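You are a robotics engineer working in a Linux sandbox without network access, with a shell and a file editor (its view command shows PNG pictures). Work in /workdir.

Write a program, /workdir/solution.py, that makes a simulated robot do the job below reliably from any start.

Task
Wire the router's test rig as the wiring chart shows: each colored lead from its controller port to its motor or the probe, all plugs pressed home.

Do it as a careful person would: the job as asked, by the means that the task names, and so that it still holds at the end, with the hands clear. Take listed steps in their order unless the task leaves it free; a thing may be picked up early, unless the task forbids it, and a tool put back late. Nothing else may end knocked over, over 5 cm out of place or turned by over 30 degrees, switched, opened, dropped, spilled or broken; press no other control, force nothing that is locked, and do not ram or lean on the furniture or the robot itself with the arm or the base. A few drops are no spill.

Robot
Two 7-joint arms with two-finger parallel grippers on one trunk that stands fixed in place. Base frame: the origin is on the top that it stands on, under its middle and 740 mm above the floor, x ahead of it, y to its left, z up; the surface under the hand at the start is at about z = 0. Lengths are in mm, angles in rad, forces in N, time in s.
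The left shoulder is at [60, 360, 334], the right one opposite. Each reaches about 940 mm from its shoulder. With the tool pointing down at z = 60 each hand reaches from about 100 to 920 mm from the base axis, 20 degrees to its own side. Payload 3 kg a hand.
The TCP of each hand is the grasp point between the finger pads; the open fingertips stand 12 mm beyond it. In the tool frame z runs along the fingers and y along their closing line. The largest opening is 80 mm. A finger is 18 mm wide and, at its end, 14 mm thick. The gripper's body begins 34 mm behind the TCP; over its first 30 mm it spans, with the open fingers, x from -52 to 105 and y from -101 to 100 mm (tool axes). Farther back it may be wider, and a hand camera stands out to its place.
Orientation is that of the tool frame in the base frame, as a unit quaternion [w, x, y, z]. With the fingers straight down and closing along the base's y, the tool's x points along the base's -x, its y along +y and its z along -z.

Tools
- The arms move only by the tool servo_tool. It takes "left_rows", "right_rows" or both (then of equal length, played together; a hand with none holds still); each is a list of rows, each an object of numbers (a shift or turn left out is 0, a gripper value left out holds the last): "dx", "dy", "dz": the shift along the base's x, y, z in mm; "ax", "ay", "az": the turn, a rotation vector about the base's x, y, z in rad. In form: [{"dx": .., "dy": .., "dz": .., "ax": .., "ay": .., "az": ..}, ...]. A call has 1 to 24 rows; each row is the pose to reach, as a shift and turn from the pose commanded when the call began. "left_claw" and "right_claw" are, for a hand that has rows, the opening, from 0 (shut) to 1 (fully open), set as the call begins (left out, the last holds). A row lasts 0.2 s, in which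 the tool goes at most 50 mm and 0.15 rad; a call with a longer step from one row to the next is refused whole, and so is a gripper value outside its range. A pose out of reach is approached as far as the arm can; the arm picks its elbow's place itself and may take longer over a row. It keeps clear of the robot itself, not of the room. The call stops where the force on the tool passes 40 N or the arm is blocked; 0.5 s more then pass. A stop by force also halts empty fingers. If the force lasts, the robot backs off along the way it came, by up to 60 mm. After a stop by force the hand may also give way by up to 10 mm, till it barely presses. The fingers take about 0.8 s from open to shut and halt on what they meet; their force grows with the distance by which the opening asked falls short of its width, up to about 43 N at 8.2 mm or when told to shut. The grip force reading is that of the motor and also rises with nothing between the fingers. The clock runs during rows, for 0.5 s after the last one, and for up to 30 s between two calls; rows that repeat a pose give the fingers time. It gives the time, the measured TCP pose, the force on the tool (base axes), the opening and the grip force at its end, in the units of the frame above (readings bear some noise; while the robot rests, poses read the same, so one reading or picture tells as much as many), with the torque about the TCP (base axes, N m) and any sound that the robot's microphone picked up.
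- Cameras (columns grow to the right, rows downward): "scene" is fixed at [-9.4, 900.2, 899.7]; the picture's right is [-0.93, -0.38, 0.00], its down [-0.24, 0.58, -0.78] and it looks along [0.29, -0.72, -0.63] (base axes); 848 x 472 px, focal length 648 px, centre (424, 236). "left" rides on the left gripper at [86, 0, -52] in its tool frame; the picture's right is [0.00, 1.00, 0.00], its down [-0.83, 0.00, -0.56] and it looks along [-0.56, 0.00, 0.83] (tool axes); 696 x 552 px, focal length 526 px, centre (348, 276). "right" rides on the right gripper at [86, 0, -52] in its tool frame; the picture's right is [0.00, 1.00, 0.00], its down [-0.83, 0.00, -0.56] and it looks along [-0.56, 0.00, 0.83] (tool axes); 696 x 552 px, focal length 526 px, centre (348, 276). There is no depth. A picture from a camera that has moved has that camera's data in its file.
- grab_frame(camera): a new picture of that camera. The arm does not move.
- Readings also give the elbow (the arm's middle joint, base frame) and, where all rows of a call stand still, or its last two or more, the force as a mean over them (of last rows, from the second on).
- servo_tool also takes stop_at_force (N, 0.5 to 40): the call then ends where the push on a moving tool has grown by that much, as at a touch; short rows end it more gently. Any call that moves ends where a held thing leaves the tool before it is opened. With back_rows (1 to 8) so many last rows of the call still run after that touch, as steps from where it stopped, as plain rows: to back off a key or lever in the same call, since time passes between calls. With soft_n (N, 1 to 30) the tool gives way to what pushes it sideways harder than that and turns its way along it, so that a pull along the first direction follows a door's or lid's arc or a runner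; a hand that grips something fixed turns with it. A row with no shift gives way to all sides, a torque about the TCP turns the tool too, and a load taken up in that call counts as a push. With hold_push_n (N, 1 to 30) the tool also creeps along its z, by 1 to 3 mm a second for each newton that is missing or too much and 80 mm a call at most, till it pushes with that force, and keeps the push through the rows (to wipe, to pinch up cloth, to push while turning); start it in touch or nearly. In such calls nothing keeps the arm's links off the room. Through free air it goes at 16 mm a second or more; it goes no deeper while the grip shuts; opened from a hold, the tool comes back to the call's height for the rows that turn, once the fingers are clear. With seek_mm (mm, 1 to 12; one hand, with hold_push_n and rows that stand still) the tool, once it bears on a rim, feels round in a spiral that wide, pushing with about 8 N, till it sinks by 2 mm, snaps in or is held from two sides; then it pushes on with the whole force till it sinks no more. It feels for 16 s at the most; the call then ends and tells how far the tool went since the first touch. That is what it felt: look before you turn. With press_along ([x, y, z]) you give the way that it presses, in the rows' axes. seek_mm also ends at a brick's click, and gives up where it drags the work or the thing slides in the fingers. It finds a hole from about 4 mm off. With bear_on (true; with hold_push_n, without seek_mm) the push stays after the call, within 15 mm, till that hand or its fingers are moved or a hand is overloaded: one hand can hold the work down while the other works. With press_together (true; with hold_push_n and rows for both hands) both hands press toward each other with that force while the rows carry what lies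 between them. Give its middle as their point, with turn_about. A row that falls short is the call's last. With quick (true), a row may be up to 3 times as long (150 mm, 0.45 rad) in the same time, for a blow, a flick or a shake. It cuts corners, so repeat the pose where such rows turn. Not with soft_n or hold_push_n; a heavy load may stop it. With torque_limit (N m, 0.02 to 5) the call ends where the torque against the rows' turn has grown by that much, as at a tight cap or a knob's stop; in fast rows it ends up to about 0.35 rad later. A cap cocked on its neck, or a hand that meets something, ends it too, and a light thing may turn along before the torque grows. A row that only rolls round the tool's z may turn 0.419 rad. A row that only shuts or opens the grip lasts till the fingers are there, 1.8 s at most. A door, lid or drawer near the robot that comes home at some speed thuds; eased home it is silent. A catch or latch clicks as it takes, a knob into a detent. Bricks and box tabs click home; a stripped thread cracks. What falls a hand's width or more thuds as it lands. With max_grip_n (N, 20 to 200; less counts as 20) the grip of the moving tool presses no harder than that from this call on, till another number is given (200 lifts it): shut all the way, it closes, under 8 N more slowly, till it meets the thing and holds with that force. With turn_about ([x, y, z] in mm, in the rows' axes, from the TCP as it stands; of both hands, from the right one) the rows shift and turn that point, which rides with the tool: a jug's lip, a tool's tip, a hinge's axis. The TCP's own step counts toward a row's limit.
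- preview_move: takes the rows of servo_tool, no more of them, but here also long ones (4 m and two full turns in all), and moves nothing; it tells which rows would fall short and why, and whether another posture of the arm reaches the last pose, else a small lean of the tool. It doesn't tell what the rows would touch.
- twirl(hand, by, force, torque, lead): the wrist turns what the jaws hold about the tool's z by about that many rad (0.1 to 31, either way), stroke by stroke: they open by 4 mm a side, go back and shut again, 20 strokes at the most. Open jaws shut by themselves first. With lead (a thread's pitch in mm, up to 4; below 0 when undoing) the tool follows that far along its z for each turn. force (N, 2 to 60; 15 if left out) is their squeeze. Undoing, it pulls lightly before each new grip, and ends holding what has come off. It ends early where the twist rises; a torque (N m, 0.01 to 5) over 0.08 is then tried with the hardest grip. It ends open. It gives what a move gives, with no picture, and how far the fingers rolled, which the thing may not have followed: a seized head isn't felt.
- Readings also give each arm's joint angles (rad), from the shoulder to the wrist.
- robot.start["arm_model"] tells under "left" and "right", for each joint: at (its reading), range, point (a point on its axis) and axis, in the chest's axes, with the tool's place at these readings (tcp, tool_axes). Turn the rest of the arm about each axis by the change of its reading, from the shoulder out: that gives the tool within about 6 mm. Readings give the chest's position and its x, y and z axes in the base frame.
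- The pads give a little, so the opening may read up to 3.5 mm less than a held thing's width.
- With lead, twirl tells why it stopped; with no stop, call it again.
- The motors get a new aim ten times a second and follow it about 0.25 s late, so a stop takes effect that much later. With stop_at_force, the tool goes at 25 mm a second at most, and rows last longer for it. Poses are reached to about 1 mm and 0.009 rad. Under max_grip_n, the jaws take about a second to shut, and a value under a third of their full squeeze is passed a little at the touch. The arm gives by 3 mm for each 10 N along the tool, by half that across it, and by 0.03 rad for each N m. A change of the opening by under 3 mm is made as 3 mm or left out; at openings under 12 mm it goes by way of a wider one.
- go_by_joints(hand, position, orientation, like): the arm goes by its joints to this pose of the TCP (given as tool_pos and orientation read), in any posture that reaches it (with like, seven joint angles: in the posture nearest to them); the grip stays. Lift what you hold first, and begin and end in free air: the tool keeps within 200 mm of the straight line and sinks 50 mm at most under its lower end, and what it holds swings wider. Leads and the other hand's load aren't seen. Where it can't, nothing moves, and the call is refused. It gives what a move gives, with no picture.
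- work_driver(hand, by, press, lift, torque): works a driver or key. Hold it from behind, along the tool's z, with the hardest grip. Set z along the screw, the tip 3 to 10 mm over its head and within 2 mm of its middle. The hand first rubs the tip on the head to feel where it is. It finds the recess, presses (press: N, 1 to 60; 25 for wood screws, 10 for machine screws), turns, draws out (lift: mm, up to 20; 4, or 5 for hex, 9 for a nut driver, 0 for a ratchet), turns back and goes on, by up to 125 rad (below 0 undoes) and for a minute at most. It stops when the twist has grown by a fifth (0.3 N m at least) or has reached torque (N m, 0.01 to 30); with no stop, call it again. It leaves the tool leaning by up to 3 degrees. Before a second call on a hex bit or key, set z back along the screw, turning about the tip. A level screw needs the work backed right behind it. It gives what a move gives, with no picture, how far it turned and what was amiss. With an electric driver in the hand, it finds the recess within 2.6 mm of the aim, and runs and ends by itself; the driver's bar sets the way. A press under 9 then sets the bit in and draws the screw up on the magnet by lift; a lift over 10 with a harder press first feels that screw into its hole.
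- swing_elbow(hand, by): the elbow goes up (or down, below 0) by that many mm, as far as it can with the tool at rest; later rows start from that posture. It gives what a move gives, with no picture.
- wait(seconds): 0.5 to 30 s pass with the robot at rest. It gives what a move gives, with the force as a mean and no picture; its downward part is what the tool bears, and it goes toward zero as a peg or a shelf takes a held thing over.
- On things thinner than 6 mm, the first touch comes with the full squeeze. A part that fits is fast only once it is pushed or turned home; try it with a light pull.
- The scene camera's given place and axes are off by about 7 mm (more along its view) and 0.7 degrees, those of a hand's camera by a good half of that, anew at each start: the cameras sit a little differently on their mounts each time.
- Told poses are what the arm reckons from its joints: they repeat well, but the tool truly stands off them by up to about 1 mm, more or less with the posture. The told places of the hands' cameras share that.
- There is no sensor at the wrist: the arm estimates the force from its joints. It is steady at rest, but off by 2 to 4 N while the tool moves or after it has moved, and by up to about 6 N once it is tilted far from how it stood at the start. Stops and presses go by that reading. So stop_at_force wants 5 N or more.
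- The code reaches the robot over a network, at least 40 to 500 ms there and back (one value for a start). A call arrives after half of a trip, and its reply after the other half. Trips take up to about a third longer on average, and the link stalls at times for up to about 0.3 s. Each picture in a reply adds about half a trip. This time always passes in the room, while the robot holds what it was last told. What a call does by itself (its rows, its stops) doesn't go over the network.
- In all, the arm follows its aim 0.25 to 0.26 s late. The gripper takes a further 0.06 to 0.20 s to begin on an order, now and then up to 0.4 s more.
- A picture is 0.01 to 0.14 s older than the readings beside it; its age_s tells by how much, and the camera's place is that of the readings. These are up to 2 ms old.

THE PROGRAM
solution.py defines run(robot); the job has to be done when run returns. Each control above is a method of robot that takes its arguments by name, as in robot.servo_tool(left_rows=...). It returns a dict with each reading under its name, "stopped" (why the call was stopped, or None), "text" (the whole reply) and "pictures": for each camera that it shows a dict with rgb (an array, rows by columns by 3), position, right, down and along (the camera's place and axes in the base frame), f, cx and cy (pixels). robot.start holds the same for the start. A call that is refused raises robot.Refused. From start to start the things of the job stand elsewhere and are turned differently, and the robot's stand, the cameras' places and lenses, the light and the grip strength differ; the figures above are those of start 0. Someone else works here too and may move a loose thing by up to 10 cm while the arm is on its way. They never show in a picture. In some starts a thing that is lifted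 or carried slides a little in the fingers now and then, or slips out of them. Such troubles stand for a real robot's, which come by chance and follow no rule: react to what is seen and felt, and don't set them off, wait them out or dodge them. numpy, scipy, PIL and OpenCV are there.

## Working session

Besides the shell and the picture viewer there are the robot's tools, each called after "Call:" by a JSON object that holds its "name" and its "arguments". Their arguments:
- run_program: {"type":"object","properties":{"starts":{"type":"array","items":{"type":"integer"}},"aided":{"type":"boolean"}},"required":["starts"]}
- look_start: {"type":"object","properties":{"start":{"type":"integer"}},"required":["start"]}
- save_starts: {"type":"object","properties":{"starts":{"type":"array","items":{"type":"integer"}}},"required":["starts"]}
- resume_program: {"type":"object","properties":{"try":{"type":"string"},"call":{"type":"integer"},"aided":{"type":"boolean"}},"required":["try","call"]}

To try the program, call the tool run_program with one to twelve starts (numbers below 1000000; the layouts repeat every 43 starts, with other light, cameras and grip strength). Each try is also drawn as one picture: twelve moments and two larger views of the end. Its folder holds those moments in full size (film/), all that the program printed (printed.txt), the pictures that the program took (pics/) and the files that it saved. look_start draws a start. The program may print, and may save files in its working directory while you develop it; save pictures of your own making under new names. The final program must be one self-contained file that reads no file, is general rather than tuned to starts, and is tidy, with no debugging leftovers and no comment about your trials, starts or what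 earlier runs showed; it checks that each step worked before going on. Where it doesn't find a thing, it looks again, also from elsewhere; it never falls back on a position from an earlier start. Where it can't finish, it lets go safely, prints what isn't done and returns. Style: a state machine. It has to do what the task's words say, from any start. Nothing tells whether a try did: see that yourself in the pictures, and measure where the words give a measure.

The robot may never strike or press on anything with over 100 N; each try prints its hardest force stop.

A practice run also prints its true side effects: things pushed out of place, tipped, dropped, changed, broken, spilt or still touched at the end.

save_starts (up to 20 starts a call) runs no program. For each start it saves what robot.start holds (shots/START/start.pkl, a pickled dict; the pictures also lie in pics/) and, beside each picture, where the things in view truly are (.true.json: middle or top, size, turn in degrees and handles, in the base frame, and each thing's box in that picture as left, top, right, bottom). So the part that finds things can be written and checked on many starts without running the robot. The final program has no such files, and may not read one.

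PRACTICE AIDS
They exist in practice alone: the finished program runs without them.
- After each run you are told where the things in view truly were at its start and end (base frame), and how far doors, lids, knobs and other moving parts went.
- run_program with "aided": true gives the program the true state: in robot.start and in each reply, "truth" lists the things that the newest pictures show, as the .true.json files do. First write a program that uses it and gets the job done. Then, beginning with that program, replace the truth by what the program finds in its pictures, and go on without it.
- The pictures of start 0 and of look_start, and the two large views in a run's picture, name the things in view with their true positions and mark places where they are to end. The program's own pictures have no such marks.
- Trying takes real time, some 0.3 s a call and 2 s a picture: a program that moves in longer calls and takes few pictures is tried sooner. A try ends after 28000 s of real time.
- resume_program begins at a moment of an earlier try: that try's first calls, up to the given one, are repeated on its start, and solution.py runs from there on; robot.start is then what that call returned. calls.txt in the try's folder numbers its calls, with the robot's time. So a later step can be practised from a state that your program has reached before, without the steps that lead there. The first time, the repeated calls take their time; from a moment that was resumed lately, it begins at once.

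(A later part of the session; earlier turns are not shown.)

View /workdir/dev/g.png

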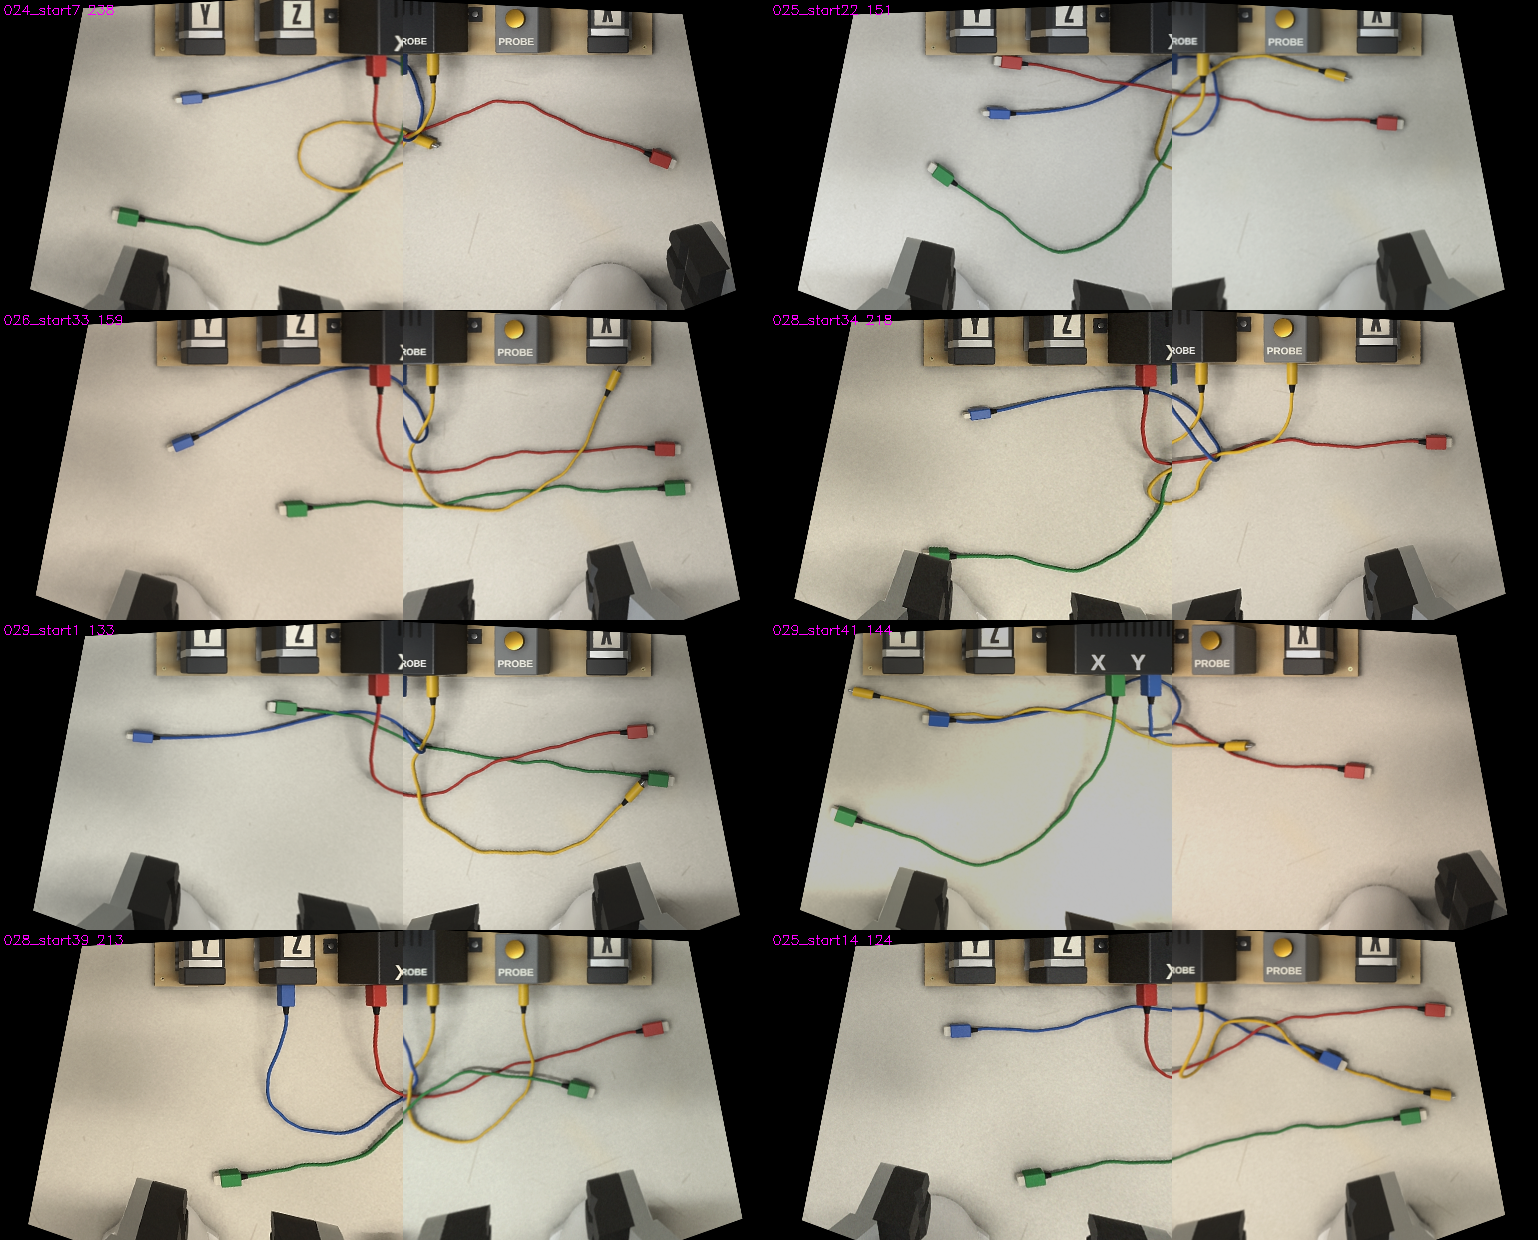

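```bash
cd /workdir; wc -l dev/src/*.py; cat dev/src/a_head.py dev/src/b_camera.py dev/src/c_rig.py
```

```text
  114 dev/src/a_head.py
   94 dev/src/b_camera.py
  216 dev/src/c_rig.py
  308 dev/src/d_plugs.py
  216 dev/src/e_arm.py
  375 dev/src/f_plan.py
  355 dev/src/g_job.py
 1678 total
"""Wire the router's test rig: each lead from its controller port to its motor or the probe.

Both hand cameras are first calibrated on the sockets' white rims, which also locates the sockets.
Then one plug after the other is found, gripped by its sides, measured in the hand and pressed home.
A plug that lies where the hand has no room for that grip is first moved to a free place.
Lengths are in mm, angles in rad, forces in N; poses are in the base frame.
"""
import copy
import heapq
import itertools
from collections import Counter
from dataclasses import dataclass, field, replace
from enum import Enum, auto
from functools import cache, cached_property, partial

import cv2
import numpy as np
from scipy.ndimage import map_coordinates
from scipy.sparse.csgraph import dijkstra, minimum_spanning_tree
from scipy.spatial import KDTree
from scipy.spatial.transform import Rotation

CHART = {"red": "X", "green": "Y", "blue": "Z", "yellow": "PROBE"}
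# Hue, its tolerance (degrees) and the least saturation of each lead.
TINTS = {"red": (2, 18, 0.33), "green": (138, 35, 0.25), "blue": (222, 22, 0.3), "yellow": (46, 10, 0.47)}
HANDS = {"left": 1, "right": -1}
UP = np.array([0.0, 0.0, 1.0])

# The rig. Depths count from the plane of the sockets.
SOCKET_HEIGHT = 46.0
RIM = np.array([28.9, 21.2])
BOARD_LEDGE, BOARD_HEIGHT, BOARD_DEPTH = 5.0, 14.0, 125.0
CONTROLLER_TOP, DEVICE_TOP = 88.0, 79.0

# The plugs, measured from the middle of the colored body.
BODY = np.array([32.0, 19.7, 15.0])
NOSE_TIP = 26.0
SEATED_DEPTH = 17.0
HOME_DEPTH = NOSE_TIP - SEATED_DEPTH - 2
SEATED_BOXES = np.array([([-37, -12, -9], [0, 12, 9]), ([-60, -4, -8], [0, 4, 4])])
CABLE, LEAD_SPAN = 5.0, 600.0

# How far a fit may shift a plug along its own axes and turn it about them.
FAR_SLACK = np.array([8.0, 8.0, 1.0, 0.05, 0.05, 0.4])
NEAR_SLACK = np.array([8.0, 8.0, 4.0, 0.2, 0.1, 0.4])
HELD_SLACK = np.array([5.0, 1.0, 4.0, 0.03, 0.12, 0.03])
SEATED_SLACK = np.array([6.0, 2.0, 0.3, 0.01, 0.02, 0.03])

# The hands.
PAD_SQUASH = 1.0
CAMERA = np.array([86.0, 0.0, -52.0])
WRIST = 207.0
CARRY_HEIGHT = 80.0
CORRIDOR = 380.0


def unit(v):
    return np.asarray(v, float) / np.linalg.norm(v, axis=-1, keepdims=True)


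def turn(axis, angle):
    return cv2.Rodrigues(unit(axis) * angle)[0]


def rotvec(matrix):
    return Rotation.from_matrix(matrix).as_rotvec()


def wrap(angle):
    return (angle + np.pi) % (2 * np.pi) - np.pi


def level(heading):
    return np.stack([np.cos(heading), np.sin(heading), 0 * heading], -1)


def tool_axes(heading, lean):
    """Fingers down, the camera on the side of `heading`, the fingertips leaning that way by `lean`."""
    return turn(UP, heading) @ turn([0, 1, 0], -lean) @ np.diag([1.0, -1.0, -1.0])


def leant(axes, more):
    return axes @ turn([0, 1, 0], more)


def raised(pose, height):
    return np.array([*pose[0][:2], max(pose[0][2], height)]), pose[1]


def best_first(options, weigh):
    """Yield (cost, result) pairs, the cheapest first, weighing no more of the options than that takes.

    `options` are (cost so far, option) pairs. `weigh(option)` gives (further cost, result), or None to rule it out.
    """
    heap = sorted((cost, number, False, option) for number, (cost, option) in enumerate(options))
    while heap:
        cost, number, is_weighed, item = heapq.heappop(heap)
        if is_weighed:
            yield cost, item
        elif outcome := weigh(item):
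            heapq.heappush(heap, (cost + outcome[0], number, True, outcome[1]))


def robust_fit(errors, slack, tolerances, weight=1.0):
    """The change, of about `slack` at most, that brings the bulk of `errors(change)` near zero."""
    change = np.zeros(len(slack))
    for tolerance in tolerances:
        error = errors(change)
        slopes = np.column_stack([errors(change + step) - error for step in np.diag(slack) / 500]) * 500
        weighted = slopes.T * weight / (tolerance ** 2 + error ** 2)
        change -= slack * np.linalg.solve(weighted @ slopes + np.eye(len(slack)), weighted @ error + change / slack)
    return change


# ---------------------------------------------------------------- cameras

class View:
    """A picture with its camera's pose."""

    def __init__(self, picture):
        self.rgb = np.asarray(picture["rgb"])
        self.focal = picture["f"]
        self.centre = np.array([picture["cx"], picture["cy"]])
        self.position = np.array(picture["position"])
        self.axes = np.column_stack([picture["right"], picture["down"], picture["along"]])

    def corrected(self, mount):
        """The view with the camera's error taken out: a shift in mm and a turn in mrad, in its own axes."""
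        view = copy.copy(self)
        view.position = self.position + self.axes @ mount[:3]
        view.axes = self.axes @ Rotation.from_rotvec(mount[3:] / 1000).as_matrix()
        return view

    def project(self, points):
        local = (np.asarray(points) - self.position) @ self.axes
        return self.centre + self.focal * local[..., :2] / np.maximum(local[..., 2:], 1.0)

    def scale(self, point):
        """Pixels for each mm at that point."""
        return self.focal / np.linalg.norm(point - self.position)

    def rays(self, pixels):
        flat = (np.asarray(pixels) - self.centre) / self.focal
        return np.concatenate([flat, np.ones(flat.shape[:-1] + (1,))], -1) @ self.axes.T

    def on_plane(self, pixels, point, normal):
        rays = self.rays(pixels)
        return self.position + rays * (((point - self.position) @ normal) / (rays @ normal))[..., None]

    def at_height(self, pixels, z):
        return self.on_plane(pixels, z * UP, UP)

    def holds(self, pixels, margin=0):
        return np.all((pixels > margin) & (pixels < np.array(self.rgb.shape[1::-1]) - margin), -1)

    def shows(self, points, margin=0):
        return self.holds(self.project(points), margin)

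    @cached_property
    def grey(self):
        return self.rgb.astype(np.float32).mean(2)

    @cached_property
    def hsv(self):
        """Hue, saturation and value, with the color cast taken out by the pale surfaces."""
        rgb = cv2.GaussianBlur(self.rgb.astype(np.float32), (0, 0), 0.6)
        some = rgb[::4, ::4].reshape(-1, 3)
        top = some.max(1)
        pale = some[(top > 0.5 * np.percentile(top, 80)) & (top < 250) & (some.min(1) > 0.68 * top)]
        cast = np.median(pale / pale.mean(1, keepdims=True), 0) if len(pale) > 100 else np.ones(3, np.float32)
        return cv2.cvtColor(np.minimum(rgb / cast / 255, 1), cv2.COLOR_RGB2HSV)

    @cached_property
    def brightness(self):
        return self.hsv[..., 2] / np.percentile(self.hsv[::4, ::4, 2], 70)

    @cached_property
    def chroma(self):
        return self.hsv[..., 1] * self.brightness

    @cached_property
    def masks(self):
        hue, saturation = self.hsv[..., 0], self.hsv[..., 1]
        masks = {color: (np.abs((hue - middle + 180) % 360 - 180) < spread) & (saturation > least) & (self.chroma > 0.09)
                 for color, (middle, spread, least) in TINTS.items()}
        return {color: cv2.medianBlur(mask.astype(np.uint8), 3) for color, mask in masks.items()}

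    @cached_property
    def any_color(self):
        return np.bitwise_or.reduce(list(self.masks.values()))


def sample(image, pixels, order=1):
    return map_coordinates(image, [pixels[..., 1] - 0.5, pixels[..., 0] - 0.5], order=order, mode="nearest")


def falling_edges(image, pixels, normals, reach):
    """Offsets along `normals` at which `image` falls most steeply."""
    steps = np.arange(-reach - 2, reach + 2.01, 0.5)
    profile = sample(image, pixels[:, None] + steps[None, :, None] * normals[:, None])
    slope = -np.gradient(profile, axis=1)
    peak = slope[:, 4:-4].argmax(1) + 4
    top = slope[np.arange(len(peak)), peak]
    near = np.abs(steps[None] - steps[peak][:, None]) < 2.1
    weight = np.clip(slope - 0.35 * top[:, None], 0, None) * near + 1e-9 * near
    return (weight * steps).sum(1) / weight.sum(1)


# ---------------------------------------------------------------- the rig

@dataclass(eq=False)
class Socket:
    """A socket is `filled` while a plug sticks in it, and `loose` if that plug may not be home.

    `depths` tells how deep each camera saw the plug sit after it had been pressed home.
    """
    label: str
    on_controller: bool
    point: np.ndarray
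    filled: bool = False
    loose: bool = False
    reseats: int = 0
    depths: dict = field(default_factory=dict)

    @property
    def color(self):
        return next(color for color, label in CHART.items() if label == self.label)

    @property
    def name(self):
        if self.on_controller:
            return f"the controller's {self.label} port"
        return "the probe" if self.label == "PROBE" else f"the {self.label} motor"


@dataclass
class Rim:
    """A socket's white rim in one picture: its rough middle, pixels on its edges and the side of each."""
    hand: str
    view: View
    middle: np.ndarray
    pixels: np.ndarray
    sides: np.ndarray


def find_rims(hand, view):
    smooth = cv2.GaussianBlur(view.grey, (0, 0), 0.7)
    rims = []
    for threshold in range(45, 225, 12):
        contours, tree = cv2.findContours((smooth > threshold).astype(np.uint8), cv2.RETR_CCOMP,
                                          cv2.CHAIN_APPROX_NONE)
        for contour, links in zip(contours, tree[0] if contours else []):
            if links[3] >= 0 or links[2] < 0 or not 50 < len(contour) < 900:
                continue
            pixels = contour[:, 0] + 0.5
            rays = unit(view.rays(pixels))
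            if rays[:, 0].min() < 0.2 or rays[:, 2].max() > -0.2:
                continue
            outline = view.on_plane(pixels, view.at_height(pixels.mean(0), SOCKET_HEIGHT), level(0.0))
            size = np.ptp(outline[:, 1:], axis=0)
            middle = (outline.max(0) + outline.min(0)) / 2
            if (np.abs(size / RIM - 1).max() < 0.2 and view.shows(outline, 6).all()
                    and cv2.contourArea(outline[:, 1:].astype(np.float32)) > 0.88 * size.prod()
                    and all(np.linalg.norm(middle - rim.middle) > 15 for rim in rims)):
                rims.append(Rim(hand, view, middle, *rim_edges(view, middle, size)))
    return rims


def rim_edges(view, middle, size):
    run = np.linspace(-1, 1, 8)[:, None]
    sides = np.repeat([[1, 0], [-1, 0], [0, 1], [0, -1]], len(run), axis=0).astype(float)
    along = np.abs(sides[:, ::-1])
    points = middle + np.pad(sides * size / 2 + along * np.tile(run, (4, 1)) * (size / 2 - 4.5), ((0, 0), (1, 0)))
    pixels = view.project(points)
    normals = unit(view.project(points + np.pad(along, ((0, 0), (1, 0)))) - pixels)[:, ::-1] * [1, -1]
    outward = view.project(points + np.pad(sides, ((0, 0), (1, 0)))) - pixels
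    normals *= np.sign((outward * normals).sum(1))[:, None]
    return pixels + falling_edges(view.grey, pixels, normals, 3)[:, None] * normals, sides


def read_label(view, point, across):
    """How well each label fits the socket at `point`: a round hole is a probe's, the others bear a letter."""
    def patch(half_width, low, high, step):
        u, v = np.meshgrid(np.linspace(half_width, -half_width, 40), np.arange(high, low, -step))
        return sample(view.grey, view.project(point + u[..., None] * across + v[..., None] * UP))

    face = patch(12, -1.5, 1.5, 0.5).mean(0)
    if face[9:12].mean() + face[28:31].mean() > face[18:22].mean() + face[:2].mean():
        return {"PROBE": 1.0}
    strokes = {"X": [(0, 0, 1, 1), (1, 0, 0, 1)],
               "Y": [(0, 0, 0.5, 0.55), (1, 0, 0.5, 0.55), (0.5, 0.55, 0.5, 1)],
               "Z": [(0, 0, 1, 0), (1, 0, 0, 1), (0, 1, 1, 1)]}
    patches = [patch(0.9 * half, 18 - half, 30 + half, half / 20) for half in (7, 8, 9, 10)]
    scores = {}
    for letter, lines in strokes.items():
        drawn = np.zeros((40, 40), np.float32)
        for x0, y0, x1, y1 in (6 + 27 * np.array(lines)).round().astype(int).tolist():
            cv2.line(drawn, (x0, y0), (x1, y1), 1.0, 4)
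        scores[letter] = max(0.0, *(cv2.matchTemplate(seen, drawn, cv2.TM_CCOEFF_NORMED).max() for seen in patches))
    return scores


def calibrate(rims, groups):
    """Fit both cameras' errors, the sockets' plane and each group's place in it to the rims' edges.

    Returns the cameras' errors, the plane's origin and heading, the sockets' points and each rim's misfit.
    """
    pixels, sides = np.array([r.pixels for r in rims]), np.array([r.sides for r in rims])
    places, told = np.array([r.view.position for r in rims]), np.array([r.view.axes for r in rims])
    rays = np.array([r.view.rays(r.pixels) @ r.view.axes for r in rims])
    camera = np.array([list(HANDS).index(r.hand) for r in rims])
    middles = np.array([r.middle for r in rims])
    sight = middles - places
    scale = np.array([r.view.focal for r in rims]) / np.linalg.norm(sight, axis=1)
    scale = scale[:, None] * np.where(sides[..., 0] != 0, 1.0, np.hypot(*unit(sight)[:, :2].T)[:, None])
    rough = np.array([middles[groups == g, 1].mean() for g in range(groups.max() + 1)])

    def layout(x):
        origin, heading = np.array([np.median(middles[:, 0]) + x[12], 0, 0]), x[14] / 1000
        points = origin + (rough + x[16:])[:, None] * level(heading + np.pi / 2) + (SOCKET_HEIGHT + x[13]) * UP
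        return x[:12].reshape(2, 6), origin, heading, points

    def errors(x):
        mounts, _, heading, points = layout(x)
        axes = turn(UP, heading)
        eyes = (places + np.einsum("nij,nj->ni", told, mounts[camera, :3]) - points[groups]) @ axes
        ways = rays @ (told @ Rotation.from_rotvec(mounts[:, 3:] / 1000).as_matrix()[camera]).transpose(0, 2, 1) @ axes
        hits = eyes[:, None, 1:] - ways[..., 1:] * eyes[:, None, :1] / ways[..., :1]
        return (((hits * sides).sum(2) - np.abs(sides) @ RIM / 2) * scale - x[15]).ravel()

    slack = np.concatenate([np.tile([6, 6, 8, 9, 9, 9], 2), [20, 0.15, 30, 0.5], np.full(len(rough), 20)])
    fit = robust_fit(errors, slack, np.geomspace(10, 0.4, 12), 0.2)
    return *layout(fit), np.sqrt((errors(fit).reshape(pixels.shape[:2]) ** 2).mean(1))


def in_groups(rims):
    """The rims that lie in the common plane, sorted along it, and the number of the socket that each shows."""
    face = np.median([rim.middle[0] for rim in rims])
    rims = sorted((rim for rim in rims if abs(rim.middle[0] - face) < 45), key=lambda rim: rim.middle[1])
    return rims, np.concatenate([[0], np.cumsum(np.diff([rim.middle[1] for rim in rims]) > 20)])


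class Rig:
    """The sockets with their labels, and the errors of the hand cameras."""

    def __init__(self, rims):
        rims, groups = in_groups(rims)
        misfit = calibrate(rims, groups)[-1]
        rims, groups = in_groups([rim for rim, e in zip(rims, misfit) if e <= max(1.0, np.median(misfit))])
        mounts, self.origin, self.heading, points, _ = calibrate(rims, groups)
        self.mounts, self.axes = dict(zip(HANDS, mounts)), turn(UP, self.heading)
        self.sightings = {hand: len({id(rim.view) for rim in rims if rim.hand == hand}) for hand in HANDS}
        self.sockets = []
        for g, point in enumerate(points):
            votes = Counter()
            for rim in itertools.compress(rims, groups == g):
                scores = read_label(rim.view.corrected(self.mounts[rim.hand]), point, self.axes[:, 1])
                votes.update({label: score ** 4 for label, score in scores.items()})
            in_row = np.sum(np.linalg.norm(points - point, axis=1) < 70) > 1
            self.sockets.append(Socket(votes.most_common(1)[0][0], bool(in_row), point))

    @property
    def complete(self):
        found = sorted((s.label, s.on_controller) for s in self.sockets)
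        wanted = sorted(itertools.product(CHART.values(), (False, True)))
        return found == wanted and min(self.sightings.values()) >= 4

    def local(self, points):
        """Depth behind the sockets' plane, place along the rig, height."""
        return (np.asarray(points) - self.origin) @ self.axes

    def seated(self, socket):
        """The plug as it sits when it is home."""
        return Plug(socket.color, socket.point - SEATED_DEPTH * self.axes[:, 0], self.axes)

    @cached_property
    def controller(self):
        return np.mean([socket.point for socket in self.sockets if socket.on_controller], axis=0)

    def plugged(self, color):
        return [socket for socket in self.sockets if socket.color == color and socket.filled]

    def free(self, color):
        return [socket for socket in self.sockets if socket.color == color and not socket.filled]

    @cached_property
    def housings(self):
        """Boxes in the rig's axes, as rows of (low corner, high corner)."""
        ports = [self.local(socket.point)[1] for socket in self.sockets if socket.on_controller]
        devices = [self.local(socket.point)[1] for socket in self.sockets if not socket.on_controller]
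        return np.array([([0, min(ports) - 31, 0], [BOARD_DEPTH, max(ports) + 31, CONTROLLER_TOP]),
                         *(([0, y - 32, 0], [BOARD_DEPTH, y + 32, DEVICE_TOP]) for y in devices)])

    @cached_property
    def surroundings(self):
        """Boxes round the board, the narrow gaps between the housings and whatever stands behind them."""
        low, high = self.housings[:, 0, 1].min(), self.housings[:, 1, 1].max()
        return np.array([([-BOARD_LEDGE, low - 15, 0], [BOARD_DEPTH, high + 15, BOARD_HEIGHT]),
                         ([0, low, 0], [BOARD_DEPTH, high, DEVICE_TOP]),
                         ([BOARD_DEPTH, -2000, 0], [2000, 2000, 300])])

    def blocks(self):
        """Boxes round the housings and the plugs that are home in them."""
        plugs = [SEATED_BOXES + self.local(s.point) for s in self.sockets if s.filled and not s.loose]
        return np.concatenate([self.housings, *plugs])

    def clearance(self, points):
        """How far the nearest of the points is from the rig, up to 30 mm."""
        local = self.local(points)
        local = local[local[:, 0] > SEATED_BOXES.min() - 30, None]
        low, high = np.concatenate([self.blocks(), self.surroundings]).transpose(1, 0, 2)
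        return np.maximum(low - local, local - high).max(2).min(initial=30)

    def hides(self, eye, points):
        """For each point, whether a block lies between it and the eye."""
        eye = self.local(eye)
        ways = self.local(points) - eye + 1e-9
        hidden = np.zeros(len(ways), bool)
        for low, high in self.blocks():
            first, last = (low - eye) / ways, (high - eye) / ways
            hidden |= np.minimum(first, last).max(1) < np.minimum(np.maximum(first, last).min(1), 1)
        return hidden
```

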